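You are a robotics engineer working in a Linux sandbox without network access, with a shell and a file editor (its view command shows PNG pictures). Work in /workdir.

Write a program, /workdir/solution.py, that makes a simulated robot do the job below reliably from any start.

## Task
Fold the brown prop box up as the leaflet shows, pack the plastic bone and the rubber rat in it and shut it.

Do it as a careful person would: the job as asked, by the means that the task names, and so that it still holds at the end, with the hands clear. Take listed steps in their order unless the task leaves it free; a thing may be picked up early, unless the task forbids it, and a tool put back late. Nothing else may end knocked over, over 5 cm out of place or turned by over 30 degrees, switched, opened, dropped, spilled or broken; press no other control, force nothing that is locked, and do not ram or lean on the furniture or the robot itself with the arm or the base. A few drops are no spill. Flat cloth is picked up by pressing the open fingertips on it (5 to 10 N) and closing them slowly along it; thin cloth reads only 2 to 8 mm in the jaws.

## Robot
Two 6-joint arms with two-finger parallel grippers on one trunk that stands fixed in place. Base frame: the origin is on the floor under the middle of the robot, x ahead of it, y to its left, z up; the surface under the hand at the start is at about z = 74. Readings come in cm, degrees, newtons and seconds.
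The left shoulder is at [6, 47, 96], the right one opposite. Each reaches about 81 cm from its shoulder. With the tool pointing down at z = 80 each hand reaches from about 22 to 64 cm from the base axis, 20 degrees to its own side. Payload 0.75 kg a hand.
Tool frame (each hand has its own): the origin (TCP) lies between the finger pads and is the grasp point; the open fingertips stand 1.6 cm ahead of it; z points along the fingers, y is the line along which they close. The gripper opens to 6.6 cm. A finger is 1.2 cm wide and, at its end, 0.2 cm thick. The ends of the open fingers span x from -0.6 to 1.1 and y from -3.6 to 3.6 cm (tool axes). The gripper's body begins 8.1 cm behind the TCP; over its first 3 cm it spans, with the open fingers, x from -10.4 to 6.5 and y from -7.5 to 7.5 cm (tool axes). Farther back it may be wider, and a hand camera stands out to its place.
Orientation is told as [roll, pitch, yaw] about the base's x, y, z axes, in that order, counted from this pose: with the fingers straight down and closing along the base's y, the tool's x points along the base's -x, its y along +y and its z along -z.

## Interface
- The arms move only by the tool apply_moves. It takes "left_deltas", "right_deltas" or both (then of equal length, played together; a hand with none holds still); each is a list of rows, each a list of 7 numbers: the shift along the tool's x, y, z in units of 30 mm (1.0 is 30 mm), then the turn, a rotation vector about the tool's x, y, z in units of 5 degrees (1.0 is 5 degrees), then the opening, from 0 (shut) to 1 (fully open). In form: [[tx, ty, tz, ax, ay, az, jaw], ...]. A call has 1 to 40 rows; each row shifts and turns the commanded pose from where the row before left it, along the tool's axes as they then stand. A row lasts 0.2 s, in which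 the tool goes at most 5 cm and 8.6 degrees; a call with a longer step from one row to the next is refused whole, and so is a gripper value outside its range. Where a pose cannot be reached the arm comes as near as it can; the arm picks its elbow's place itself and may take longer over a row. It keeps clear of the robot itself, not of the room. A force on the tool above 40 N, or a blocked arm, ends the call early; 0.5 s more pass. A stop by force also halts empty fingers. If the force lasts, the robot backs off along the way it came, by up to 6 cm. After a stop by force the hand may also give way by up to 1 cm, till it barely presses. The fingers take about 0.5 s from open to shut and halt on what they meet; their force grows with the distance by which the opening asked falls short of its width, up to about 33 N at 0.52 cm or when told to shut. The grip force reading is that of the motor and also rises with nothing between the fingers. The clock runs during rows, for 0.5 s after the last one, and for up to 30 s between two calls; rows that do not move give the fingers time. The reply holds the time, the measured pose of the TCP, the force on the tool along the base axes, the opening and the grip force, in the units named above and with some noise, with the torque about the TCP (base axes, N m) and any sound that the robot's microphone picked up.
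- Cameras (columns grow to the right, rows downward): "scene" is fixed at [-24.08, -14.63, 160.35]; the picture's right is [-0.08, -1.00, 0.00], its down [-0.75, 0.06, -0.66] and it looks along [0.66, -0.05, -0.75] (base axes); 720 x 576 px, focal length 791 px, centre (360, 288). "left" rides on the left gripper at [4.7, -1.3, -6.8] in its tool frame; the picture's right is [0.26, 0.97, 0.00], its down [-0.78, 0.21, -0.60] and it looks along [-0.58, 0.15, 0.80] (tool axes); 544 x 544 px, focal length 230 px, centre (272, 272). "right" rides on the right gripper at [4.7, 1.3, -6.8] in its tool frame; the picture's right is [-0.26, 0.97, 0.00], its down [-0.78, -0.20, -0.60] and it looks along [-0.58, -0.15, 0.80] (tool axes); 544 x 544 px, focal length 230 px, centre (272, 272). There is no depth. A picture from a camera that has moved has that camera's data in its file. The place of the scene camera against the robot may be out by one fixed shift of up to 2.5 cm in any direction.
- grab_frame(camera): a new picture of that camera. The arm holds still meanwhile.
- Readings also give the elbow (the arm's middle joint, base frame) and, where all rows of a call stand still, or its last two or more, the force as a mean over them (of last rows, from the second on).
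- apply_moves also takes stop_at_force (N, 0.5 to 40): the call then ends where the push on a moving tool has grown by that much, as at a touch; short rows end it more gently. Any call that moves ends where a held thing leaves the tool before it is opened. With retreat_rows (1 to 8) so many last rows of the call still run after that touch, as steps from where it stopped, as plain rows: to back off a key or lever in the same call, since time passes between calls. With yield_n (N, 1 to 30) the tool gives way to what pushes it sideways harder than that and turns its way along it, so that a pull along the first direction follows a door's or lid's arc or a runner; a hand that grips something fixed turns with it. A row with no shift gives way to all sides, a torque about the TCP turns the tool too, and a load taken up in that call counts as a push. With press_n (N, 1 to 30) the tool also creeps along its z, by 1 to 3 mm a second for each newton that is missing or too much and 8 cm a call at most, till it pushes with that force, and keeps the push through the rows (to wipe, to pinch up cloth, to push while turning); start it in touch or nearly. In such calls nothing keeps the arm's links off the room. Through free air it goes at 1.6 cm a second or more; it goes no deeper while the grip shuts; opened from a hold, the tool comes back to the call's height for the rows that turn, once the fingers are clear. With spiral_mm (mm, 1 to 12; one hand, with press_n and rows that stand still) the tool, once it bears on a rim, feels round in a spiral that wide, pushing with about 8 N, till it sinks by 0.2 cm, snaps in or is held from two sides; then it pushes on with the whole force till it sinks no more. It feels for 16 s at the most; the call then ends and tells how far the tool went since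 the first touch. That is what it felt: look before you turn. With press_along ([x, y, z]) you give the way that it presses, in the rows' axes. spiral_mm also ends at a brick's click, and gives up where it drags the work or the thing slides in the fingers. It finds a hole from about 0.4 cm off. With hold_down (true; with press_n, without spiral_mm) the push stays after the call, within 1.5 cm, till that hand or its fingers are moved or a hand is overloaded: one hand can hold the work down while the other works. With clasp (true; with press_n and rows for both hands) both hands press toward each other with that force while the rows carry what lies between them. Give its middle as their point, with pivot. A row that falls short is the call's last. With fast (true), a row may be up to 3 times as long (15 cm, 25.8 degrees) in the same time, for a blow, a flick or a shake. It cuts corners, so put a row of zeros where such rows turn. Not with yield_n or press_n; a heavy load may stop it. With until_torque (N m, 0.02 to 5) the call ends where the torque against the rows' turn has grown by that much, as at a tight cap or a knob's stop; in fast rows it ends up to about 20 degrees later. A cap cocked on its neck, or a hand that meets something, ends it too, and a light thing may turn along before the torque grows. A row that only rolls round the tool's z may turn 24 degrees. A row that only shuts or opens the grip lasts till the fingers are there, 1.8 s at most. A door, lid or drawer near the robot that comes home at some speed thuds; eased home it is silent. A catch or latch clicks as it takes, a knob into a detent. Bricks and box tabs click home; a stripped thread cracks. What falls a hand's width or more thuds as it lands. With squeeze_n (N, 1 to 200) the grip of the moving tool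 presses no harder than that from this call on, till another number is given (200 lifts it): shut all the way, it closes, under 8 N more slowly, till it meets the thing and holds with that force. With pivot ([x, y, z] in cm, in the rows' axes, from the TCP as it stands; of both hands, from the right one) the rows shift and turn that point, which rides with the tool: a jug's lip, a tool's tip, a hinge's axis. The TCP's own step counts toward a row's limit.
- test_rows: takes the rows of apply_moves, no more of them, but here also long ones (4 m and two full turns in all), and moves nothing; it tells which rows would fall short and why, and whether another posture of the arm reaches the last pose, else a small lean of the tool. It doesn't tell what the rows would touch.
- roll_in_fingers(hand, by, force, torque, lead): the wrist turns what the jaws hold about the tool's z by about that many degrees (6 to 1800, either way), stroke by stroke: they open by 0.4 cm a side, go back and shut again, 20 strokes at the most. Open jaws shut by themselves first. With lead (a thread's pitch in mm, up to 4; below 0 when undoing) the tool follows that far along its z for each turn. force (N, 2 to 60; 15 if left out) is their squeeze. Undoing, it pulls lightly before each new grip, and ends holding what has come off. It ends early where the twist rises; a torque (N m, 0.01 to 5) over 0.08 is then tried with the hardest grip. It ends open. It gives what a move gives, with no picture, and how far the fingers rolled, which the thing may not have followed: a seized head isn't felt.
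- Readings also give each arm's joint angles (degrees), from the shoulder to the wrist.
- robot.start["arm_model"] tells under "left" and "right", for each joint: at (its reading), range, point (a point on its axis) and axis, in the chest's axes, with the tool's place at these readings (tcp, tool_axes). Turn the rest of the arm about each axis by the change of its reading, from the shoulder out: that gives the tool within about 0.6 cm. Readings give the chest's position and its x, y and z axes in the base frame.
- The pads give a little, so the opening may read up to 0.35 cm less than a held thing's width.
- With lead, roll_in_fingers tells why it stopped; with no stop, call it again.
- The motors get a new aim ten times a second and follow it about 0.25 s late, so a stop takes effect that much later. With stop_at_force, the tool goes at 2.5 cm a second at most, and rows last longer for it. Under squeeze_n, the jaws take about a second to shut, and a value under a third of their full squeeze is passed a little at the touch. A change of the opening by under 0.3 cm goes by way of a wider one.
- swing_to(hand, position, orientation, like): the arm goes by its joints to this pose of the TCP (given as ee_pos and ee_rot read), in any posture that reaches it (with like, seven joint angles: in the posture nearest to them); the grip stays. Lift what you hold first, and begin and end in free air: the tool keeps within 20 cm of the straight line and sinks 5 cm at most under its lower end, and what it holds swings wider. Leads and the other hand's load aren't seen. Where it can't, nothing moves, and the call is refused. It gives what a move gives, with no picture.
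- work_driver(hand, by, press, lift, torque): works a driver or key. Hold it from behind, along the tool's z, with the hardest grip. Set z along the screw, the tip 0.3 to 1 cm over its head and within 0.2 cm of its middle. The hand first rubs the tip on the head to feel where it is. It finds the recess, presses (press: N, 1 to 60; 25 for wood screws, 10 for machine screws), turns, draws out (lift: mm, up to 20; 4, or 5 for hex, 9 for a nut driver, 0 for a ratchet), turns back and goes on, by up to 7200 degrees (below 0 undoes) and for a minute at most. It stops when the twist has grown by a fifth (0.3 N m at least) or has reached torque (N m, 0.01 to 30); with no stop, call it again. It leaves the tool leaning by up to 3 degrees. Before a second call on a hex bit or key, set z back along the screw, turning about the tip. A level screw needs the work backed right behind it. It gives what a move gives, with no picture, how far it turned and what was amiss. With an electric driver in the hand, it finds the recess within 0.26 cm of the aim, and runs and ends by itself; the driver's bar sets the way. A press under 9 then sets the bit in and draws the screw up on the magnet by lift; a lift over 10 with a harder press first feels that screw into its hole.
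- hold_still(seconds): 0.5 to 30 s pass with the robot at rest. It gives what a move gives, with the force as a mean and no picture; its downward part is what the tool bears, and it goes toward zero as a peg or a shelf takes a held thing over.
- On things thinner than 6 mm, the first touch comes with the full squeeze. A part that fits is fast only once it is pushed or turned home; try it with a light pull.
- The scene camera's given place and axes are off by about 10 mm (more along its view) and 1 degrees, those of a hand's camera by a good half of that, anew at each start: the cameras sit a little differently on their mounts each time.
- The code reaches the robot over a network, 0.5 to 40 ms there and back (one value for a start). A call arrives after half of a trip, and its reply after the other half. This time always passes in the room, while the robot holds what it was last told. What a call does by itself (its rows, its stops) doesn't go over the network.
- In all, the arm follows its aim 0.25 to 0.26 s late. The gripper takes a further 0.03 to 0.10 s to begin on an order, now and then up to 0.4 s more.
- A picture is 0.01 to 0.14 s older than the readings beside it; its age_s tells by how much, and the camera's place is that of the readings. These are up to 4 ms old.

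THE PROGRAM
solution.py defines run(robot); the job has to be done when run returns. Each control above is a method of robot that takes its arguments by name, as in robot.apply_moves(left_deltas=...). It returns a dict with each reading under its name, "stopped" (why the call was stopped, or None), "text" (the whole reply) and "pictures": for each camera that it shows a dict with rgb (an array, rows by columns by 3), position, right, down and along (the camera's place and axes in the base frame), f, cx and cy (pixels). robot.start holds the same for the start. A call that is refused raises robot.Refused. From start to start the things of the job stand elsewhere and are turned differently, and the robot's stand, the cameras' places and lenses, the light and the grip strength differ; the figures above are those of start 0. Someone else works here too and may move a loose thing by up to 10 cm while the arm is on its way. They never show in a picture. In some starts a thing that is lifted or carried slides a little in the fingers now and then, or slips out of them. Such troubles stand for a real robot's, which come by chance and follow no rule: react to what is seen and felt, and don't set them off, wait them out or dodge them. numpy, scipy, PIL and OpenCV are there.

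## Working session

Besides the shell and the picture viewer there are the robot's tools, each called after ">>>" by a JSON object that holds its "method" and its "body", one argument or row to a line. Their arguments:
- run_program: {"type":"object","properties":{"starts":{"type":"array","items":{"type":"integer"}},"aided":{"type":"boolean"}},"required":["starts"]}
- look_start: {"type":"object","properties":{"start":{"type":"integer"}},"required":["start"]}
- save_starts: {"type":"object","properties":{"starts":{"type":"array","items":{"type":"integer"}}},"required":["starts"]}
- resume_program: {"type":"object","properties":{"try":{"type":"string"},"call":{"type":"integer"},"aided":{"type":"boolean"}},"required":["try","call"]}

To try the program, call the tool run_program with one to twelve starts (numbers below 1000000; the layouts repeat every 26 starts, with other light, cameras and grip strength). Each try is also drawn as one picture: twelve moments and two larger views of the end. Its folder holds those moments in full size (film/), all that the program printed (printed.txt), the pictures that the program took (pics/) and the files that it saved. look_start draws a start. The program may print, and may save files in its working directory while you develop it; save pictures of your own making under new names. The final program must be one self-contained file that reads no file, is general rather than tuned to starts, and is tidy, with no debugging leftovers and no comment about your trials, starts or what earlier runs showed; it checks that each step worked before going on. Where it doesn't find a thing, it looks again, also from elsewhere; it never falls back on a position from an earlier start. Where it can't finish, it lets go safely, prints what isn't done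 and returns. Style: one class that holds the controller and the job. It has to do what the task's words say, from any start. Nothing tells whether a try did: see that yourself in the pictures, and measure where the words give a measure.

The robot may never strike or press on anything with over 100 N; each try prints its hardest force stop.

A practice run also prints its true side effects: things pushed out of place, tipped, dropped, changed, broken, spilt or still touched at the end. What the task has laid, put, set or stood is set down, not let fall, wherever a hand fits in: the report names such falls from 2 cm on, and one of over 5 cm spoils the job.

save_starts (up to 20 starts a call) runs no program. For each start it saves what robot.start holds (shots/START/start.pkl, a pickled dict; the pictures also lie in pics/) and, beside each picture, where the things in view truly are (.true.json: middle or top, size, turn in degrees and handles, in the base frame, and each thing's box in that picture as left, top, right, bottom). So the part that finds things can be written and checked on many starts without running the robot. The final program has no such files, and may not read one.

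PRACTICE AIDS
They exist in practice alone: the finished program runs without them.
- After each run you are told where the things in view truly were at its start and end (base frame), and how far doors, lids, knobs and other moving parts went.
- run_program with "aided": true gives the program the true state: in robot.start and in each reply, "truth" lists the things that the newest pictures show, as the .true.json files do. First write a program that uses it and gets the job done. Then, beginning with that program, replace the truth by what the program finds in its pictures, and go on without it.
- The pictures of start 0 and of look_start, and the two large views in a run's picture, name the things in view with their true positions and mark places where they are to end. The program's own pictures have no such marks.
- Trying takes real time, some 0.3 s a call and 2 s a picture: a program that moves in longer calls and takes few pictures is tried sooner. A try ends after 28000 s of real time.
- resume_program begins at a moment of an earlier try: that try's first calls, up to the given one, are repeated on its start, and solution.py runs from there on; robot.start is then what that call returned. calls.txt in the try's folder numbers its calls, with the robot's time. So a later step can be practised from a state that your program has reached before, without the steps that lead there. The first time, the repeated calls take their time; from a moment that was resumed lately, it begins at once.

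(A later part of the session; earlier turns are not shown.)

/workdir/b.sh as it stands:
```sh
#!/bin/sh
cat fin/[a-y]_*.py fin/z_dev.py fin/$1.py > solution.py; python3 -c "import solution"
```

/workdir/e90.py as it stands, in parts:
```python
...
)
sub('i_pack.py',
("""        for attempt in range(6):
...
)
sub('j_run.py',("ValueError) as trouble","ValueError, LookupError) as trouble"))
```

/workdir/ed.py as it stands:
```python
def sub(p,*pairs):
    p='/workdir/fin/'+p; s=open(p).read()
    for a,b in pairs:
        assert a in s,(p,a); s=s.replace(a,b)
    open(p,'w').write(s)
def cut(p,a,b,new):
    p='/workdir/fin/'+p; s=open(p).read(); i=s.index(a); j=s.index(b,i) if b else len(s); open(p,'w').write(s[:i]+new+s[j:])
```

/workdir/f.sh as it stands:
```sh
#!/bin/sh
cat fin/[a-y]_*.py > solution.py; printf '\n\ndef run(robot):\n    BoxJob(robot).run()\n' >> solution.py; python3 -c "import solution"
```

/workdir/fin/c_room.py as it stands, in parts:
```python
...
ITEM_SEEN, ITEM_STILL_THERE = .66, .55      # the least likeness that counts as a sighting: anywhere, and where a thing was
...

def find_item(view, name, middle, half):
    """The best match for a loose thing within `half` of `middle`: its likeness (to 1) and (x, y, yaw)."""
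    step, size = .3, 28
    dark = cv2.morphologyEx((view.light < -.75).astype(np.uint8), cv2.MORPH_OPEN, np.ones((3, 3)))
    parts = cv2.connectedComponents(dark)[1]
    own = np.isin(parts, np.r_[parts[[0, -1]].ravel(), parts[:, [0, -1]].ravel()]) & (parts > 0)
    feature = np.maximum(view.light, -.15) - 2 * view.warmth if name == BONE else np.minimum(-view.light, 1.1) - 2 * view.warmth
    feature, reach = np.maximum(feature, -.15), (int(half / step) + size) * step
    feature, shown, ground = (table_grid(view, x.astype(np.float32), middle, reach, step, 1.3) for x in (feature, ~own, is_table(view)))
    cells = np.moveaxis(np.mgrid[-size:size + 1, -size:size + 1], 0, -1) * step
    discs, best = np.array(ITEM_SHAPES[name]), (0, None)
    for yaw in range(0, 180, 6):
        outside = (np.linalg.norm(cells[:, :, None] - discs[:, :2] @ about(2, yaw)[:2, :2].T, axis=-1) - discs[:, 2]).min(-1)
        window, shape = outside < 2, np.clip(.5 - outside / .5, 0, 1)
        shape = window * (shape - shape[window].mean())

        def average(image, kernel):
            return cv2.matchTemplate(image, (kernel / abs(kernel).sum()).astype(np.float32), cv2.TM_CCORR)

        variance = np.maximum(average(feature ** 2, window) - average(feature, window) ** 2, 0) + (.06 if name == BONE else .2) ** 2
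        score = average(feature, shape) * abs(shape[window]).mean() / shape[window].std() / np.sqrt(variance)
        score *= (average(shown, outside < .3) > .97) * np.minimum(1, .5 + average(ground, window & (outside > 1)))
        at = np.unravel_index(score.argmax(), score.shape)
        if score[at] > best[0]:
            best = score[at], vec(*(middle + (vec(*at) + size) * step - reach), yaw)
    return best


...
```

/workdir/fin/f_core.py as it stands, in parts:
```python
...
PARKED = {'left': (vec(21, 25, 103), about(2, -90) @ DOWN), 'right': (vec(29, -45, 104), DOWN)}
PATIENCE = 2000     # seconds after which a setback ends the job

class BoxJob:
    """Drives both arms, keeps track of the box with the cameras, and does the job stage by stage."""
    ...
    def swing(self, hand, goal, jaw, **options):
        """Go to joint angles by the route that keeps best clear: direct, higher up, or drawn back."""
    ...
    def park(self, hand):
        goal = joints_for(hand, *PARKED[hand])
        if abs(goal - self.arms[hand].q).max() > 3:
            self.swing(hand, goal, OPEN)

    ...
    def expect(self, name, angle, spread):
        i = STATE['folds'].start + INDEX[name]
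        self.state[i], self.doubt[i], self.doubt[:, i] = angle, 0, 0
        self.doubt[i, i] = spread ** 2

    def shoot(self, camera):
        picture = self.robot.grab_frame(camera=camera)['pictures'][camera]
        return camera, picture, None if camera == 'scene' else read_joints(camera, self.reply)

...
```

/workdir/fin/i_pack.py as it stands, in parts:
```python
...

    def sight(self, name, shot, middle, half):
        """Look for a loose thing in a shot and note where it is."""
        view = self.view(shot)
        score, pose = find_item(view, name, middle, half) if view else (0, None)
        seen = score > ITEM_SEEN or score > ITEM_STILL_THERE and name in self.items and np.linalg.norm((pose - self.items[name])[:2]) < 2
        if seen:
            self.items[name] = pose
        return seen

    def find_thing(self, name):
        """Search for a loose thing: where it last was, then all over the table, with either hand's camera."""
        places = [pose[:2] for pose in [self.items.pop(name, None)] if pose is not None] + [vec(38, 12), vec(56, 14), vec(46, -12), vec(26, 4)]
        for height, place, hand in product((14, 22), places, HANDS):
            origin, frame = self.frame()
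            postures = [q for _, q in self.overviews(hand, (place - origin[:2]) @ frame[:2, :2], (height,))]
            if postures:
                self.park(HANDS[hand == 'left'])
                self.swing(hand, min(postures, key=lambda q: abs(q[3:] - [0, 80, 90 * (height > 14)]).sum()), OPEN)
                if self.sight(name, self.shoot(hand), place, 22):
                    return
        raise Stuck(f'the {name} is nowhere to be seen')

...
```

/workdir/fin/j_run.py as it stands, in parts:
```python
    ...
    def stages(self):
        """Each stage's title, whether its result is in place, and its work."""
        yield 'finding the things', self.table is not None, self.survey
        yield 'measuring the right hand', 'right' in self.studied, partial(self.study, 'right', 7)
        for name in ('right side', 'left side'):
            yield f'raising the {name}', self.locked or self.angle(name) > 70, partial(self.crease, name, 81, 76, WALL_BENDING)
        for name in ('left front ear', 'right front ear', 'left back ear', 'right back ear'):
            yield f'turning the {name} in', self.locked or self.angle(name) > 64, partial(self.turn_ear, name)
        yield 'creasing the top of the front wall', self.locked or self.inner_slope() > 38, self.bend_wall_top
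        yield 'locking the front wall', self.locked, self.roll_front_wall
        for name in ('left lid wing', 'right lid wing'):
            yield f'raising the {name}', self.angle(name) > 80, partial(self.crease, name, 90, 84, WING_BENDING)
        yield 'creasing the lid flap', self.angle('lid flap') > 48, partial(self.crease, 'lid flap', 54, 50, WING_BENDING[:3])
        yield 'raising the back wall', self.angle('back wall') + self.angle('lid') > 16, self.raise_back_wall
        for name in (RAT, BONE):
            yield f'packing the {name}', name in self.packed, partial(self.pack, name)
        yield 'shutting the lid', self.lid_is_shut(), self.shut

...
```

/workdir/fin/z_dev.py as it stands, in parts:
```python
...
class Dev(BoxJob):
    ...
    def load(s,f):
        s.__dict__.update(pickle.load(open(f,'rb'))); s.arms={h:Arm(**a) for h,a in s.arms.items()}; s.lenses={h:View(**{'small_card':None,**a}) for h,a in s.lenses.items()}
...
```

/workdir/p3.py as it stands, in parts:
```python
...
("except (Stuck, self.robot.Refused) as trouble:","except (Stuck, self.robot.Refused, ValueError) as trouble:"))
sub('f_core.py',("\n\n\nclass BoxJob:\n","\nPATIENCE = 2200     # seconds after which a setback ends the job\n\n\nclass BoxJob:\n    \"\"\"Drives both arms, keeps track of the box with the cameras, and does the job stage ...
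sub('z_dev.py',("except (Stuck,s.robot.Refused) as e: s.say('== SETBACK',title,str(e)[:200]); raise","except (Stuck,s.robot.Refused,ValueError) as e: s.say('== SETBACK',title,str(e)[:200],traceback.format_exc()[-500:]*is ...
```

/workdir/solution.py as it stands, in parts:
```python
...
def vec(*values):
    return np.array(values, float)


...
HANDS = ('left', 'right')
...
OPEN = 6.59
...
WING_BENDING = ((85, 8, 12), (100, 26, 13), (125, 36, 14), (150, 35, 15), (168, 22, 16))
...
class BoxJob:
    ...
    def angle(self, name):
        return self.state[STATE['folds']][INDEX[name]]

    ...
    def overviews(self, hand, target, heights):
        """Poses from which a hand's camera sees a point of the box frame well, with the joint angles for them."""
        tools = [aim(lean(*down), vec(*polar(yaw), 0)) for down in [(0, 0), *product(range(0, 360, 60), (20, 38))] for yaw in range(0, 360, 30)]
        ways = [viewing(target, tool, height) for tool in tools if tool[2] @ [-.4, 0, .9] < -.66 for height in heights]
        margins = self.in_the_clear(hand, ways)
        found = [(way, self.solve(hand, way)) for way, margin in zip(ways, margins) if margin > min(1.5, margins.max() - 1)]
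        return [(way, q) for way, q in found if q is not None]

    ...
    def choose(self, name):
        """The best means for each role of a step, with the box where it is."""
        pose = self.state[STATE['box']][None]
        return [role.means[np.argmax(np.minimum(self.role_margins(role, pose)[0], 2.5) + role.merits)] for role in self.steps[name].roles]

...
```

```bash
cd /workdir; cat > e92.py <<'EOF'
from ed import *
sub('c_room.py',
("def find_item(view, name, middle, half):","def find_item(view, name, middle, half, darkness=.75):"),
("""its likeness (to 1) and (x, y, yaw).\"\"\"""","""its likeness (to 1) and (x, y, yaw).

    Whatever is darker than `darkness` and reaches the picture's edge is taken for the robot itself.
    \"\"\""""),
("(view.light < -.75).astype(np.uint8), cv2.MORPH_OPEN, np.ones((3, 3)))\n    parts","(view.light < -darkness).astype(np.uint8), cv2.MORPH_OPEN, np.ones((3, 3)))\n    parts"))
sub('i_pack.py',
("""    def sight(self, name, shot, middle, half):
        \"\"\"Look for a loose thing in a shot and note where it is.\"\"\"
        view = self.view(shot)
        score, pose = find_item(view, name, middle, half) if view else (0, None)
        seen = score > ITEM_SEEN or score > ITEM_STILL_THERE and name in self.items and np.linalg.norm((pose - self.items[name])[:2]) < 2
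        if seen:
            self.items[name] = pose
        return seen
""","""    def sight(self, name, shot, middle, half, in_shadow=False):
        \"\"\"Look for a loose thing in a shot and note where it is; in deep shadow it counts only where it is expected.\"\"\"
        view = self.view(shot)
        for darkness, trusted in ((.75, True), (2, in_shadow)) if view else ():
            score, pose = find_item(view, name, middle, half, darkness)
            still_there = score > ITEM_STILL_THERE and name in self.items and np.linalg.norm((pose - self.items[name])[:2]) < 2
            if still_there or trusted and score > ITEM_SEEN:
                self.items[name] = pose
                return True
        return False
"""),
("""        for height, place, hand in product((14, 22), places, HANDS):
            origin, frame = self.frame()
            postures = [q for _, q in self.overviews(hand, (place - origin[:2]) @ frame[:2, :2], (height,))]
            if postures:
                self.park(HANDS[hand == 'left'])
                self.swing(hand, min(postures, key=lambda q: abs(q[3:] - [0, 80, 90 * (height > 14)]).sum()), OPEN)
                if self.sight(name, self.shoot(hand), place, 22):
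                    return
""","""        for height in (14, 22):
            shots = []
            for place, hand in product(places, HANDS):
                origin, frame = self.frame()
                postures = [q for _, q in self.overviews(hand, (place - origin[:2]) @ frame[:2, :2], (height,))]
                if postures:
                    self.park(HANDS[hand == 'left'])
                    self.swing(hand, min(postures, key=lambda q: abs(q[3:] - [0, 80, 90 * (height > 14)]).sum()), OPEN)
                    shots.append(self.shoot(hand))
                    if self.sight(name, shots[-1], place, 22):
                        return
            if any(self.sight(name, shot, places[0], 14, in_shadow=True) for shot in shots):
                return
"""))
sub('f_core.py',("PATIENCE = 2000","PATIENCE = 1900"))
EOF
PYTHONPATH=. python3 e92.py; grep -n "self.sight(\|find_item(" fin/*.py | cut -c1-170; grep -n "self.bends\b" fin/*.py | cut -c1-150; grep -n "def view" -A8 fin/f_core.py; grep -n "def sight" -A3 fin/z_dev.py; ./b.sh x2
cat > t62.py <<'EOF'
import pickle,numpy as np,os,types,cv2
import solution as S
os.chdir('/tmp/w')
start=pickle.load(open('/workdir/shots/0/start.pkl','rb'))
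s=S.Dev(types.SimpleNamespace(start=start)); s.load('/workdir/runs/082_start118/state608.pkl'); s.say=print
def shot(n):
    d=pickle.load(open(f'/workdir/runs/082_start118/shot{n}.pkl','rb')); sh=d['shot']; sh[1]['rgb']=cv2.imdecode(sh[1]['rgb'],1); return sh
it=iter(range(632,678,3))
s.park=lambda h:0; s.swing=lambda *a:0; s.shoot=lambda h:shot(next(it))
s.items[S.RAT]=S.vec(30.3,11.4,120)
s.find_thing(S.RAT); print(s.items, S.BoxJob.sight(s,S.RAT,shot(641),s.items[S.RAT][:2],14), s.items)
# dry runs of the changed stages
class Stop(Exception): pass
for n,f,work in ((119,'state261','roll_front_wall'),(117,'state500','shut')):
    s=S.Dev(types.SimpleNamespace(start=start)); s.load(f'/workdir/runs/082_start{n}/{f}.pkl'); s.say=lambda *a,**k:0
    log=[]
    s.move=lambda h,*w,**k:log.append(h[0]+str(len(w))) or True
    for m in ('travel','hold','locate','wait','lift_off','park','hold_front_wall','lift_front_wall'): setattr(s,m,(lambda m:lambda *a,**k:log.append(m))(m))
    s.arrange=lambda name,*a:s.choose(name); s.width=lambda h:2.3; s.heard=[]
    def check():
        s.expect('back wall',94,1); s.expect('lid',71,1); log.append('check')
    s.check_lid=check
    try: getattr(s,work)()
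    except S.Stuck as e: print('stuck',e)
    print(' '.join(log))
EOF
timeout 100 python3 t62.py | cut -c1-900
```

```text
fin/c_room.py:18:def find_item(view, name, middle, half, darkness=.75):
fin/g_plan.py:100:        sightings = {name: max((find_item(v, name, vec(48, 2), 30) for v in views), key=lambda x: x[0]) for name in (RAT, BONE)}
fin/i_pack.py:8:            score, pose = find_item(view, name, middle, half, darkness)
fin/i_pack.py:27:                    if self.sight(name, shots[-1], place, 22):
fin/i_pack.py:29:            if any(self.sight(name, shot, places[0], 14, in_shadow=True) for shot in shots):
fin/i_pack.py:100:            if not self.sight(name, self.inspect(hand, ways[0]), before[:2], 14):
fin/i_pack.py:132:        self.sight(name, shot, self.items[name][:2], 6)
fin/f_core.py:46:        self.bends = Counter()  # how often each panel has been bent beyond upright
fin/h_fold.py:90:                peak, overbends = self.overbend(flap, angle, schedule, min(2, self.bends[name])), overbends + 1
fin/h_fold.py:91:                self.bends[name] += 1
fin/h_fold.py:269:            elif self.bends['front wall'] % 3:
fin/h_fold.py:276:            self.bends['front wall'] += 1
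317:    def view(self, shot):
318-        """A shot, prepared, with its camera in the base frame but heights counted from the table."""
319-        name, picture, q = shot
320-        axes, eye, _ = self.camera(*shot)
321-        view = prepare(picture, self.colours.get(name, np.zeros(3)))
322-        view.axes, view.eye = axes, eye - TABLE_Z * UP
323-        if name not in self.colours:
324-            rays = view.rays(np.moveaxis(np.indices(view.tint.shape)[::-1], 0, -1))
325-            ground = view.eye[:2] - rays[..., :2] * view.eye[2] / np.minimum(rays[..., 2:], -.01)
41:    def sight(s,name,shot,middle,half):
42-        ok=super().sight(name,shot,middle,half); t=s.T.get(name)
43-        s.say('  sight',name,ok,V(s.items[name]) if ok else '',V([*(s.items[name][:2]-t['centre'][:2]),wrap(s.items[name][2]-t['yaw'],180)]) if ok and t else ''); return ok
44-    def drag(s,goal): s.say(' drag',V(s.state[66:69],0),'->',V(goal,0)); super().drag(goal)
  sight rubber rat False  
  sight rubber rat False  
  sight rubber rat False  
  sight rubber rat False  
  sight rubber rat False  
  sight rubber rat False  
  sight rubber rat False  
  sight rubber rat False  
  sight rubber rat False  
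  sight rubber rat False  
Traceback (most recent call last):
  File "/workdir/t62.py", line 11, in <module>
    s.find_thing(S.RAT); print(s.items, S.BoxJob.sight(s,S.RAT,shot(641),s.items[S.RAT][:2],14), s.items)
    ~~~~~~~~~~~~^^^^^^^
  File "/workdir/solution.py", line 2106, in find_thing
    if any(self.sight(name, shot, places[0], 14, in_shadow=True) for shot in shots):
       ~~~^^^^^^^^^^^^^^^^^^^^^^^^^^^^^^^^^^^^^^^^^^^^^^^^^^^^^^^^^^^^^^^^^^^^^^^^^
  File "/workdir/solution.py", line 2106, in <genexpr>
    if any(self.sight(name, shot, places[0], 14, in_shadow=True) for shot in shots):
           ~~~~~~~~~~^^^^^^^^^^^^^^^^^^^^^^^^^^^^^^^^^^^^^^^^^^^
TypeError: Dev.sight() got an unexpected keyword argument 'in_shadow'
```

```bash
cd /workdir; cat > e93.py <<'EOF'
from ed import *
sub('z_dev.py',("def sight(s,name,shot,middle,half):\n        ok=super().sight(name,shot,middle,half)","def sight(s,name,shot,middle,half,**k):\n        ok=super().sight(name,shot,middle,half,**k)"))
sub('h_fold.py',("elif self.bends['front wall'] % 3:","elif self.bends['front wall'] % 3:      # a wall that has jammed gets two goes with both hands"))
sub('f_core.py',("how often each panel has been bent beyond upright","how often each panel has been bent right over"))
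EOF
PYTHONPATH=. python3 e93.py; ./b.sh x2; timeout 100 python3 t62.py | cut -c1-900 | tail -12; sed -n 92,112p fin/g_plan.py; ./f.sh; python3 -c "import solution; print('ok')"; grep -c "" solution.py; grep -n "Dev\|pickle\|truth" solution.py | head; awk 'length>145' solution.py | wc -l
```

```text
  sight rubber rat False  
  sight rubber rat False  
  sight rubber rat False  
  sight rubber rat False  
  sight rubber rat False  
  sight rubber rat False  
  sight rubber rat True (23.4,5.4,138.0) 
{'plastic bone': array([ 42. ,  11.7, 120. ]), 'rubber rat': array([ 23.4,   5.7, 150. ])} True {'plastic bone': array([ 42. ,  11.7, 120. ]), 'rubber rat': array([ 23.4,   5.7, 150. ])}
stuck the tabs of the front wall do not lock
hold locate lift_front_wall l3 l3 l2 l3 wait l3 l6 l5 l5 l5 l5 l5 l5 l5 l2 l1 l1 l1 l1 l2 l1 l2 l1 l2 l1 l1 l1 l1 l3 lift_off locate hold locate lift_front_wall l2 l6 l5 l5 l5 l2 l2 r2 r1 r1 r1 r1 r2 l3 lift_off locate hold locate lift_front_wall l2 l6 l5 l5 l5 l2 l2 r2 r1 r1 r1 r1 r2 l3 lift_off locate
stuck the lid does not stay shut
hold_front_wall locate travel r2 r5 r1 r2 r1 r2 r2 r2 l3 r1 r2 wait r4 park check hold_front_wall locate travel r2 r2 r2 r2 l3 r1 r2 wait r4 park check hold_front_wall locate travel r2 r2 r2 r2 l3 r1 r2 wait r4 park check
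        found = self.update(shots[0])
        for x, y, tilt, flip in ((37, -42, -25, 1), (39, -25, 0, 1), (40, -12, 20, 1), (40, -4, 42, 1), (37, -8, 32, -1)):
            self.swing('right', joints_for('right', vec(x, y, 104), aim(lean(90, tilt), vec(-flip, 0, 0))), OPEN)
            shots.append(self.shoot('right'))
            found |= self.update(shots[-1])
        if not found:
            self.find_box('right')
        views = [self.view(shot) for shot in shots if shot[0] in self.colours]
        sightings = {name: max((find_item(v, name, vec(48, 2), 30) for v in views), key=lambda x: x[0]) for name in (RAT, BONE)}
        self.items = {name: pose for name, (score, pose) in sightings.items() if score > ITEM_SEEN}
        self.table, self.room = map_room(views, np.vstack([self.card_points()[:, :2], *map(item_points, self.items.values())]))
        for name in sightings.keys() - self.items.keys():
            self.find_thing(name)

    # ------------------------------------------------------------ where the box should lie

    def place_margin(self, step, poses):
        """How well the box lies on the table at some poses, as far as a step needs."""
        origin, frame = box_frame(poses)
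        support, card = (origin[:, None, :2] + points[:, :2] @ np.swapaxes(frame[:, :2, :2], 1, 2) for points in (step.support, step.outline))
        return np.min([2 * floor_plan(self.table, support).min(1), floor_plan(self.table, card).min(1) + 9,
ok
2326
4
```

```bash
cd /workdir; cat > e94.py <<'EOF'
from ed import *
sub('j_run.py',
("yield f'raising the {name}', self.angle(name) > 80, partial","yield f'raising the {name}', self.packed or self.angle(name) > 80, partial"),
("        yield 'creasing the lid flap', self.angle('lid flap') > 48, partial(self.crease, 'lid flap', 54, 50, WING_BENDING[:3])",
 "        yield 'creasing the lid flap', self.packed or self.angle('lid flap') > 48, partial(self.crease, 'lid flap', 54, 50, WING_BENDING[:3])"))
EOF
PYTHONPATH=. python3 e94.py; ./f.sh; python3 -c "import solution; print('ok')"; cp solution.py final_b.py; tail -4 solution.py
```

```text
ok


def run(robot):
    BoxJob(robot).run()
```

>>> {"method": "run_program", "body": {
  "starts": [120,121,122,123,124,125,126,127,128,129,130,131]
}}

```text
start 120: the program ran to its end; ended at 1360 s after 519 calls; force stops 0; side effects: none; picture: runs/083_start120/film.png
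truly, at the start (base frame, cm): brown prop box middle [39.0, -0.9, 74.1], turned -176.0 degrees; plastic bone middle [54.9, 22.8, 75.2], turned 74.0 degrees; brown prop box inside top [39.0, -1.1, 74.3], turned -176.0 degrees; rubber rat middle [67.6, 25.3, 75.3], turned 7.0 degrees; brown prop box inner wall middle [37.7, 15.7, 74.1], turned to 0.0 degrees (shut 90.0, open 0.0); brown prop box wall top middle [37.9, 13.0, 74.1], turned to -0.0 degrees (shut 90.0, open 0.0); brown prop box right back ear middle [29.3, -12.7, 74.1], turned to 0.0 degrees (shut 90.0, open 0.0); brown prop box back wall middle [39.8, -12.0, 74.1], turned to -0.0 degrees (shut 90.0, open 0.0); brown prop box front wall middle [38.1, 10.2, 74.1], turned to -0.0 degrees (shut 90.0, open 0.0); brown prop box left front ear middle [48.7, 11.1, 74.1], turned to -0.0 degrees (shut 90.0, open 0.0); brown prop box right side middle [28.4, -1.7, 74.1], turned to -0.0 degrees (shut 90.0, open 0.0); brown prop box right lid wing middle [31.1, -23.6, 74.1], turned to 0.0 degrees (shut 90.0, open 0.0); brown prop box lid middle [40.7, -22.5, 74.1], turned to 0.0 degrees (shut 90.0, open 0.0); brown prop box left back ear middle [50.4, -11.1, 74.1], turned to 0.0 degrees (shut 90.0, open 0.0); brown prop box right front ear middle [27.6, 9.5, 74.1], turned to -0.0 degrees (shut 90.0, open 0.0); brown prop box left side middle [49.6, -0.1, 74.1], turned to 0.0 degrees (shut 90.0, open 0.0)
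truly, at the end (base frame, cm): brown prop box middle [44.1, -13.5, 74.1], turned -172.0 degrees; plastic bone middle [47.1, -13.8, 75.5], turned -71.0 degrees; brown prop box inside top [44.1, -13.7, 74.3], turned -172.0 degrees; rubber rat middle [41.8, -15.1, 75.6], turned -88.0 degrees; brown prop box right back ear middle [39.8, -22.5, 76.6], turned to 89.4 degrees (shut 90.0, open 0.0); brown prop box back wall middle [45.2, -22.2, 76.6], turned to 87.6 degrees (shut 90.0, open 0.0); brown prop box right lid wing middle [36.8, -14.9, 76.9], turned to 98.8 degrees (shut 90.0, open 0.0); brown prop box right side middle [36.0, -14.6, 76.6], turned to 89.8 degrees (shut 90.0, open 0.0); brown prop box left back ear middle [50.5, -21.1, 76.6], turned to 89.4 degrees (shut 90.0, open 0.0); brown prop box lid middle [44.2, -14.2, 78.8], turned to 94.3 degrees (shut 90.0, open 0.0); brown prop box wall top middle [43.0, -5.2, 79.0], turned to 93.9 degrees (shut 90.0, open 0.0)
truly, parts that move: brown prop box inner wall turns from 90 (shut) to 0 (open) degrees: 0 at the start, 0 to 109.1 on the way, 85.2 at the end; brown prop box wall top turns from 90 (shut) to 0 (open) degrees: -0 at the start, -0.1 to 102.2 on the way, 93.9 at the end; brown prop box right back ear turns from 90 (shut) to 0 (open) degrees: 0 at the start, -18 to 147.2 on the way, 89.4 at the end; brown prop box back wall turns from 90 (shut) to 0 (open) degrees: -0 at the start, -0.9 to 90.5 on the way, 87.6 at the end; brown prop box front wall turns from 90 (shut) to 0 (open) degrees: -0 at the start, -0.3 to 91.1 on the way, 89.4 at the end; brown prop box left front ear turns from 90 (shut) to 0 (open) degrees: -0 at the start, -11.7 to 137.3 on the way, 89.6 at the end; brown prop box right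 side turns from 90 (shut) to 0 (open) degrees: -0 at the start, -0 to 144.1 on the way, 89.8 at the end; brown prop box right lid wing turns from 90 (shut) to 0 (open) degrees: 0 at the start, 0 to 167.6 on the way, 98.8 at the end
0 s: finding the things
30 s: measuring the right hand
69 s: raising the right side
210 s: raising the left side
362 s: turning the left front ear in
415 s: turning the right front ear in
489 s: turning the left back ear in
545 s: turning the right back ear in
602 s: creasing the top of the front wall
701 s: locking the front wall
855 s: raising the left lid wing
992 s: raising the right lid wing
1092 s: creasing the lid flap
1144 s: raising the back wall
1184 s: packing the rubber rat
1213 s: packing the plastic bone
1242 s: shutting the lid

start 121: the program ran to its end; ended at 1512 s after 599 calls; force stops 6, the hardest at 40 N; side effects: none; picture: runs/083_start121/film.png
truly, at the start (base frame, cm): brown prop box middle [32.9, -10.3, 74.1], turned 163.0 degrees; plastic bone middle [26.0, 15.3, 75.2], turned -86.0 degrees; brown prop box inside top [32.8, -10.4, 74.3], turned 163.0 degrees; rubber rat middle [51.1, 8.6, 75.3], turned 38.0 degrees; brown prop box back wall middle [29.6, -20.9, 74.1], turned to -0.0 degrees (shut 90.0, open 0.0); brown prop box left side middle [43.0, -13.4, 74.1], turned to 0.0 degrees (shut 90.0, open 0.0); brown prop box left back ear middle [39.7, -24.0, 74.1], turned to 0.0 degrees (shut 90.0, open 0.0); brown prop box right side middle [22.7, -7.2, 74.1], turned to 0.0 degrees (shut 90.0, open 0.0); brown prop box right back ear middle [19.5, -17.7, 74.1], turned to 0.0 degrees (shut 90.0, open 0.0); brown prop box right front ear middle [26.0, 3.6, 74.1], turned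 to -0.0 degrees (shut 90.0, open 0.0); brown prop box front wall middle [36.1, 0.4, 74.1], turned to -0.0 degrees (shut 90.0, open 0.0); brown prop box lid middle [26.5, -31.0, 74.1], turned to 0.0 degrees (shut 90.0, open 0.0); brown prop box inner wall middle [37.7, 5.7, 74.1], turned to 0.0 degrees (shut 90.0, open 0.0); brown prop box left lid wing middle [35.6, -34.2, 74.1], turned to 0.0 degrees (shut 90.0, open 0.0); brown prop box wall top middle [36.9, 3.0, 74.1], turned to -0.0 degrees (shut 90.0, open 0.0); brown prop box left front ear middle [46.3, -2.6, 74.1], turned to -0.0 degrees (shut 90.0, open 0.0)
truly, at the end (base frame, cm): brown prop box middle [37.6, -18.9, 74.1], turned -180.0 degrees; plastic bone middle [40.7, -19.8, 75.5], turned 89.0 degrees; brown prop box inside top [37.6, -19.1, 74.3], turned -180.0 degrees; rubber rat middle [35.9, -19.6, 75.6], turned -79.0 degrees; brown prop box right back ear middle [32.2, -27.3, 76.6], turned to 89.4 degrees (shut 90.0, open 0.0); brown prop box back wall middle [37.6, -27.6, 76.6], turned to 87.5 degrees (shut 90.0, open 0.0); brown prop box left back ear middle [43.0, -27.2, 76.6], turned to 89.4 degrees (shut 90.0, open 0.0); brown prop box lid middle [37.6, -19.6, 79.0], turned to 93.1 degrees (shut 90.0, open 0.0); brown prop box right lid wing middle [30.2, -19.3, 77.1], turned to 99.1 degrees (shut 90.0, open 0.0); brown prop box right side middle [29.4, -18.9, 76.6], turned to 89.8 degrees (shut 90.0, open 0.0); brown prop box left side middle [45.7, -18.8, 76.6], turned to 89.8 degrees (shut 90.0, open 0.0); brown prop box wall top middle [37.5, -10.5, 79.0], turned to 94.8 degrees (shut 90.0, open 0.0); brown prop box lid flap middle [37.5, -11.4, 76.9], turned to 86.6 degrees (shut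 90.0, open 0.0); brown prop box inner wall middle [37.5, -10.9, 76.6], turned to 84.3 degrees (shut 90.0, open 0.0)
truly, parts that move: brown prop box back wall turns from 90 (shut) to 0 (open) degrees: -0 at the start, -0.6 to 90.5 on the way, 87.5 at the end; brown prop box left side turns from 90 (shut) to 0 (open) degrees: 0 at the start, 0 to 138.3 on the way, 89.8 at the end; brown prop box left back ear turns from 90 (shut) to 0 (open) degrees: 0 at the start, -5.8 to 140.2 on the way, 89.4 at the end; brown prop box right side turns from 90 (shut) to 0 (open) degrees: 0 at the start, 0 to 142.9 on the way, 89.8 at the end; brown prop box right back ear turns from 90 (shut) to 0 (open) degrees: 0 at the start, -14.3 to 148.1 on the way, 89.4 at the end; brown prop box right front ear turns from 90 (shut) to 0 (open) degrees: -0 at the start, -14.1 to 145 on the way, 89.6 at the end; brown prop box front wall turns from 90 (shut) to 0 (open) degrees: -0 at the start, -0.2 to 89.8 on the way, 89.4 at the end; brown prop box lid turns from 90 (shut) to 0 (open) degrees: 0 at the start, -0.9 to 93.1 on the way, 93.1 at the end
0 s: finding the things
29 s: measuring the right hand
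68 s: raising the right side
290 s: raising the left side
485 s: turning the left front ear in
543 s: turning the right front ear in
597 s: turning the left back ear in
673 s: turning the right back ear in
726 s: creasing the top of the front wall
822 s: locking the front wall
975 s: raising the left lid wing
1138 s: raising the right lid wing
1236 s: creasing the lid flap
1315 s: raising the back wall
1351 s: packing the rubber rat
1384 s: packing the plastic bone
1409 s: shutting the lid

start 122: the program ran to its end; ended at 1405 s after 543 calls; force stops 10, the hardest at 40 N; side effects: none; picture: runs/083_start122/film.png
truly, at the start (base frame, cm): brown prop box middle [46.3, -13.0, 74.1], turned 163.0 degrees; plastic bone middle [33.0, 17.4, 75.2], turned 136.0 degrees; brown prop box inside top [46.2, -13.2, 74.3], turned 163.0 degrees; rubber rat middle [54.1, 19.9, 75.3], turned -12.0 degrees; brown prop box right side middle [36.1, -9.9, 74.1], turned to 0.0 degrees (shut 90.0, open 0.0); brown prop box right back ear middle [32.8, -20.4, 74.1], turned to 0.0 degrees (shut 90.0, open 0.0); brown prop box right front ear middle [39.5, 0.9, 74.1], turned to -0.0 degrees (shut 90.0, open 0.0); brown prop box back wall middle [42.9, -23.7, 74.1], turned to -0.0 degrees (shut 90.0, open 0.0); brown prop box right lid wing middle [30.5, -31.2, 74.1], turned to 0.0 degrees (shut 90.0, open 0.0); brown prop box front wall middle [49.6, -2.4, 74.1], turned to -0.0 degrees (shut 90.0, open 0.0); brown prop box wall top middle [50.4, 0.2, 74.1], turned to -0.0 degrees (shut 90.0, open 0.0); brown prop box lid middle [39.7, -33.8, 74.1], turned to 0.0 degrees (shut 90.0, open 0.0); brown prop box inner wall middle [51.3, 2.9, 74.1], turned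 to 0.0 degrees (shut 90.0, open 0.0); brown prop box left side middle [56.4, -16.2, 74.1], turned to 0.0 degrees (shut 90.0, open 0.0); brown prop box left back ear middle [53.0, -26.8, 74.1], turned to 0.0 degrees (shut 90.0, open 0.0); brown prop box left front ear middle [59.7, -5.5, 74.1], turned to -0.0 degrees (shut 90.0, open 0.0)
truly, at the end (base frame, cm): brown prop box middle [39.0, -11.6, 74.2], turned 178.0 degrees; plastic bone middle [35.9, -13.2, 75.5], turned 80.0 degrees; brown prop box inside top [39.0, -11.8, 74.3], turned 178.0 degrees; rubber rat middle [42.5, -12.8, 75.6], turned -106.0 degrees; brown prop box right back ear middle [33.4, -19.8, 76.6], turned to 89.4 degrees (shut 90.0, open 0.0); brown prop box back wall middle [38.8, -20.4, 76.6], turned to 87.6 degrees (shut 90.0, open 0.0); brown prop box left back ear middle [44.2, -20.1, 76.6], turned to 89.4 degrees (shut 90.0, open 0.0); brown prop box wall top middle [39.3, -3.2, 79.0], turned to 95.0 degrees (shut 90.0, open 0.0); brown prop box front wall middle [39.3, -2.9, 76.6], turned to 89.4 degrees (shut 90.0, open 0.0); brown prop box lid middle [39.0, -12.3, 78.7], turned to 94.7 degrees (shut 90.0, open 0.0); brown prop box inner wall middle [39.3, -3.6, 76.6], turned to 84.1 degrees (shut 90.0, open 0.0); brown prop box right lid wing middle [31.7, -11.9, 76.8], turned to 100.1 degrees (shut 90.0, open 0.0); brown prop box lid flap middle [39.2, -4.1, 76.4], turned to 85.0 degrees (shut 90.0, open 0.0); brown prop box right side middle [30.9, -11.4, 76.6], turned to 89.8 degrees (shut 90.0, open 0.0)
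truly, parts that move: brown prop box right side turns from 90 (shut) to 0 (open) degrees: 0 at the start, 0 to 145.6 on the way, 89.8 at the end; brown prop box right back ear turns from 90 (shut) to 0 (open) degrees: 0 at the start, -21.8 to 147.9 on the way, 89.4 at the end; brown prop box right front ear turns from 90 (shut) to 0 (open) degrees: -0 at the start, -21.4 to 145.2 on the way, 89.6 at the end; brown prop box back wall turns from 90 (shut) to 0 (open) degrees: -0 at the start, -0.4 to 90.5 on the way, 87.6 at the end; brown prop box right lid wing turns from 90 (shut) to 0 (open) degrees: 0 at the start, 0 to 169.2 on the way, 100.1 at the end; brown prop box front wall turns from 90 (shut) to 0 (open) degrees: -0 at the start, -0.9 to 89.9 on the way, 89.4 at the end; brown prop box wall top turns from 90 (shut) to 0 (open) degrees: -0 at the start, -0.2 to 114.8 on the way, 95 at the end; brown prop box lid turns from 90 (shut) to 0 (open) degrees: 0 at the start, -1 to 94.7 on the way, 94.7 at the end
0 s: finding the things
30 s: measuring the right hand
63 s: raising the right side
221 s: raising the left side
351 s: turning the left front ear in
410 s: turning the right front ear in
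472 s: turning the left back ear in
544 s: turning the right back ear in
599 s: creasing the top of the front wall
693 s: locking the front wall
857 s: raising the left lid wing
980 s: raising the right lid wing
1112 s: creasing the lid flap
1198 s: raising the back wall
1237 s: packing the rubber rat
1264 s: packing the plastic bone
1287 s: shutting the lid

start 123: the program ran to its end; ended at 1426 s after 578 calls; force stops 24, the hardest at 47 N; side effects: none; picture: runs/083_start123/film.png
truly, at the start (base frame, cm): brown prop box middle [34.8, -13.6, 74.1], turned 176.0 degrees; plastic bone middle [31.1, 11.6, 75.2], turned 1.0 degrees; brown prop box inside top [34.8, -13.8, 74.3], turned 176.0 degrees; rubber rat middle [55.8, 4.8, 75.3], turned -154.0 degrees; brown prop box left back ear middle [44.6, -25.4, 74.1], turned to 0.0 degrees (shut 90.0, open 0.0); brown prop box back wall middle [34.0, -24.7, 74.1], turned to -0.0 degrees (shut 90.0, open 0.0); brown prop box left side middle [45.4, -14.4, 74.1], turned to 0.0 degrees (shut 90.0, open 0.0); brown prop box left lid wing middle [42.8, -36.3, 74.1], turned to 0.0 degrees (shut 90.0, open 0.0); brown prop box lid middle [33.2, -35.3, 74.1], turned to 0.0 degrees (shut 90.0, open 0.0); brown prop box inner wall middle [36.0, 3.0, 74.1], turned to 0.0 degrees (shut 90.0, open 0.0); brown prop box right back ear middle [23.4, -23.9, 74.1], turned to 0.0 degrees (shut 90.0, open 0.0); brown prop box wall top middle [35.8, 0.3, 74.1], turned to -0.0 degrees (shut 90.0, open 0.0); brown prop box right side middle [24.2, -12.9, 74.1], turned to 0.0 degrees (shut 90.0, open 0.0); brown prop box front wall middle [35.6, -2.5, 74.1], turned to -0.0 degrees (shut 90.0, open 0.0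); brown prop box left front ear middle [46.2, -3.2, 74.1], turned to -0.0 degrees (shut 90.0, open 0.0); brown prop box right front ear middle [25.0, -1.6, 74.1], turned to -0.0 degrees (shut 90.0, open 0.0)
truly, at the end (base frame, cm): brown prop box middle [34.1, -11.0, 74.1], turned -179.0 degrees; plastic bone middle [31.0, -12.1, 75.5], turned 81.0 degrees; brown prop box inside top [34.1, -11.1, 74.3], turned -179.0 degrees; rubber rat middle [37.8, -11.2, 75.6], turned -77.0 degrees; brown prop box right back ear middle [28.9, -19.4, 76.6], turned to 89.4 degrees (shut 90.0, open 0.0); brown prop box back wall middle [34.3, -19.7, 76.6], turned to 87.6 degrees (shut 90.0, open 0.0); brown prop box wall top middle [33.9, -2.6, 79.0], turned to 94.8 degrees (shut 90.0, open 0.0); brown prop box left back ear middle [39.7, -19.2, 76.6], turned to 89.4 degrees (shut 90.0, open 0.0); brown prop box front wall middle [33.9, -2.3, 76.6], turned to 89.5 degrees (shut 90.0, open 0.0); brown prop box inner wall middle [34.0, -3.0, 76.6], turned to 84.3 degrees (shut 90.0, open 0.0); brown prop box lid flap middle [34.0, -3.4, 76.4], turned to 85.0 degrees (shut 90.0, open 0.0); brown prop box lid middle [34.1, -11.7, 78.7], turned to 94.7 degrees (shut 90.0, open 0.0); brown prop box right lid wing middle [26.7, -11.6, 76.8], turned to 97.3 degrees (shut 90.0, open 0.0); brown prop box right side middle [26.0, -11.1, 76.6], turned to 89.8 degrees (shut 90.0, open 0.0)
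truly, parts that move: brown prop box left back ear turns from 90 (shut) to 0 (open) degrees: 0 at the start, -9.7 to 144.1 on the way, 89.4 at the end; brown prop box back wall turns from 90 (shut) to 0 (open) degrees: -0 at the start, -1.6 to 90.5 on the way, 87.6 at the end; brown prop box left side turns from 90 (shut) to 0 (open) degrees: 0 at the start, 0 to 140.7 on the way, 89.8 at the end; brown prop box left lid wing turns from 90 (shut) to 0 (open) degrees: 0 at the start, 0 to 156.3 on the way, 92.3 at the end; brown prop box lid turns from 90 (shut) to 0 (open) degrees: 0 at the start, -0.9 to 94.7 on the way, 94.7 at the end; brown prop box inner wall turns from 90 (shut) to 0 (open) degrees: 0 at the start, -1.3 to 108.4 on the way, 84.3 at the end; brown prop box right back ear turns from 90 (shut) to 0 (open) degrees: 0 at the start, -21.5 to 147 on the way, 89.4 at the end; brown prop box wall top turns from 90 (shut) to 0 (open) degrees: -0 at the start, -0.1 to 114 on the way, 94.8 at the end
0 s: finding the things
29 s: measuring the right hand
72 s: raising the right side
232 s: raising the left side
355 s: turning the left front ear in
410 s: turning the right front ear in
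462 s: turning the left back ear in
538 s: turning the right back ear in
591 s: creasing the top of the front wall
684 s: locking the front wall
882 s: raising the left lid wing
991 s: raising the right lid wing
1121 s: creasing the lid flap
1218 s: raising the back wall
1257 s: packing the rubber rat
1319 s: packing the plastic bone
1347 s: shutting the lid

start 124: the program ran to its end; ended at 1331 s after 524 calls; force stops 1, the hardest at 40 N; side effects: none; picture: runs/083_start124/film.png
truly, at the start (base frame, cm): brown prop box middle [31.7, -6.1, 74.1], turned -163.0 degrees; plastic bone middle [56.8, 11.1, 75.2], turned 16.0 degrees; brown prop box inside top [31.7, -6.3, 74.3], turned -163.0 degrees; rubber rat middle [52.3, 21.8, 75.3], turned 20.0 degrees; brown prop box left front ear middle [38.5, 7.7, 74.1], turned to -0.0 degrees (shut 90.0, open 0.0); brown prop box right side middle [21.6, -9.3, 74.1], turned to 0.0 degrees (shut 90.0, open 0.0); brown prop box inner wall middle [26.8, 9.8, 74.1], turned to 0.0 degrees (shut 90.0, open 0.0); brown prop box back wall middle [35.0, -16.8, 74.1], turned to -0.0 degrees (shut 90.0, open 0.0); brown prop box front wall middle [28.4, 4.5, 74.1], turned to -0.0 degrees (shut 90.0, open 0.0); brown prop box wall top middle [27.6, 7.1, 74.1], turned to -0.0 degrees (shut 90.0, open 0.0); brown prop box right back ear middle [24.8, -19.9, 74.1], turned to 0.0 degrees (shut 90.0, open 0.0); brown prop box right front ear middle [18.2, 1.5, 74.1], turned to -0.0 degrees (shut 90.0, open 0.0); brown prop box left side middle [41.8, -3.0, 74.1], turned to 0.0 degrees (shut 90.0, open 0.0); brown prop box left back ear middle [45.1, -13.6, 74.1], turned to 0.0 degrees (shut 90.0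, open 0.0); brown prop box lid middle [38.1, -26.9, 74.1], turned to 0.0 degrees (shut 90.0, open 0.0); brown prop box right lid wing middle [29.0, -30.0, 74.1], turned to 0.0 degrees (shut 90.0, open 0.0)
truly, at the end (base frame, cm): brown prop box middle [36.8, -5.7, 74.1], turned -173.0 degrees; plastic bone middle [33.8, -7.4, 75.5], turned -72.0 degrees; brown prop box inside top [36.8, -5.8, 74.3], turned -173.0 degrees; rubber rat middle [40.9, -5.7, 75.6], turned -77.0 degrees; brown prop box wall top middle [35.7, 2.6, 79.0], turned to 94.8 degrees (shut 90.0, open 0.0); brown prop box front wall middle [35.7, 3.0, 76.6], turned to 89.5 degrees (shut 90.0, open 0.0); brown prop box inner wall middle [35.8, 2.3, 76.6], turned to 84.5 degrees (shut 90.0, open 0.0); brown prop box lid flap middle [35.8, 1.8, 76.4], turned to 84.7 degrees (shut 90.0, open 0.0); brown prop box right back ear middle [32.5, -14.6, 76.6], turned to 89.4 degrees (shut 90.0, open 0.0); brown prop box right side middle [28.7, -6.7, 76.6], turned to 89.8 degrees (shut 90.0, open 0.0); brown prop box back wall middle [37.9, -14.3, 76.6], turned to 87.6 degrees (shut 90.0, open 0.0); brown prop box right lid wing middle [29.5, -7.1, 76.8], turned to 99.0 degrees (shut 90.0, open 0.0); brown prop box lid middle [36.9, -6.4, 78.7], turned to 94.7 degrees (shut 90.0, open 0.0); brown prop box left back ear middle [43.3, -13.2, 76.6], turned to 89.4 degrees (shut 90.0, open 0.0)
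truly, parts that move: brown prop box left front ear turns from 90 (shut) to 0 (open) degrees: -0 at the start, -6.7 to 130.6 on the way, 89.6 at the end; brown prop box right side turns from 90 (shut) to 0 (open) degrees: 0 at the start, 0 to 140.7 on the way, 89.8 at the end; brown prop box inner wall turns from 90 (shut) to 0 (open) degrees: 0 at the start, 0 to 109.6 on the way, 84.5 at the end; brown prop box back wall turns from 90 (shut) to 0 (open) degrees: -0 at the start, -0.4 to 90.5 on the way, 87.6 at the end; brown prop box front wall turns from 90 (shut) to 0 (open) degrees: -0 at the start, -0.6 to 90.5 on the way, 89.5 at the end; brown prop box wall top turns from 90 (shut) to 0 (open) degrees: -0 at the start, -0.1 to 111.6 on the way, 94.8 at the end; brown prop box right back ear turns from 90 (shut) to 0 (open) degrees: 0 at the start, -12.8 to 147.7 on the way, 89.4 at the end; brown prop box right front ear turns from 90 (shut) to 0 (open) degrees: -0 at the start, -12.8 to 145.6 on the way, 89.6 at the end
0 s: finding the things
29 s: measuring the right hand
69 s: raising the right side
205 s: raising the left side
372 s: turning the left front ear in
442 s: turning the right front ear in
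493 s: turning the left back ear in
573 s: turning the right back ear in
627 s: creasing the top of the front wall
724 s: locking the front wall
866 s: raising the left lid wing
1008 s: raising the right lid wing
1085 s: creasing the lid flap
1135 s: raising the back wall
1174 s: packing the rubber rat
1225 s: packing the plastic bone
1251 s: shutting the lid

start 125: the program ran to its end; ended at 1422 s after 571 calls; force stops 18, the hardest at 44 N; side effects: none; picture: runs/083_start125/film.png
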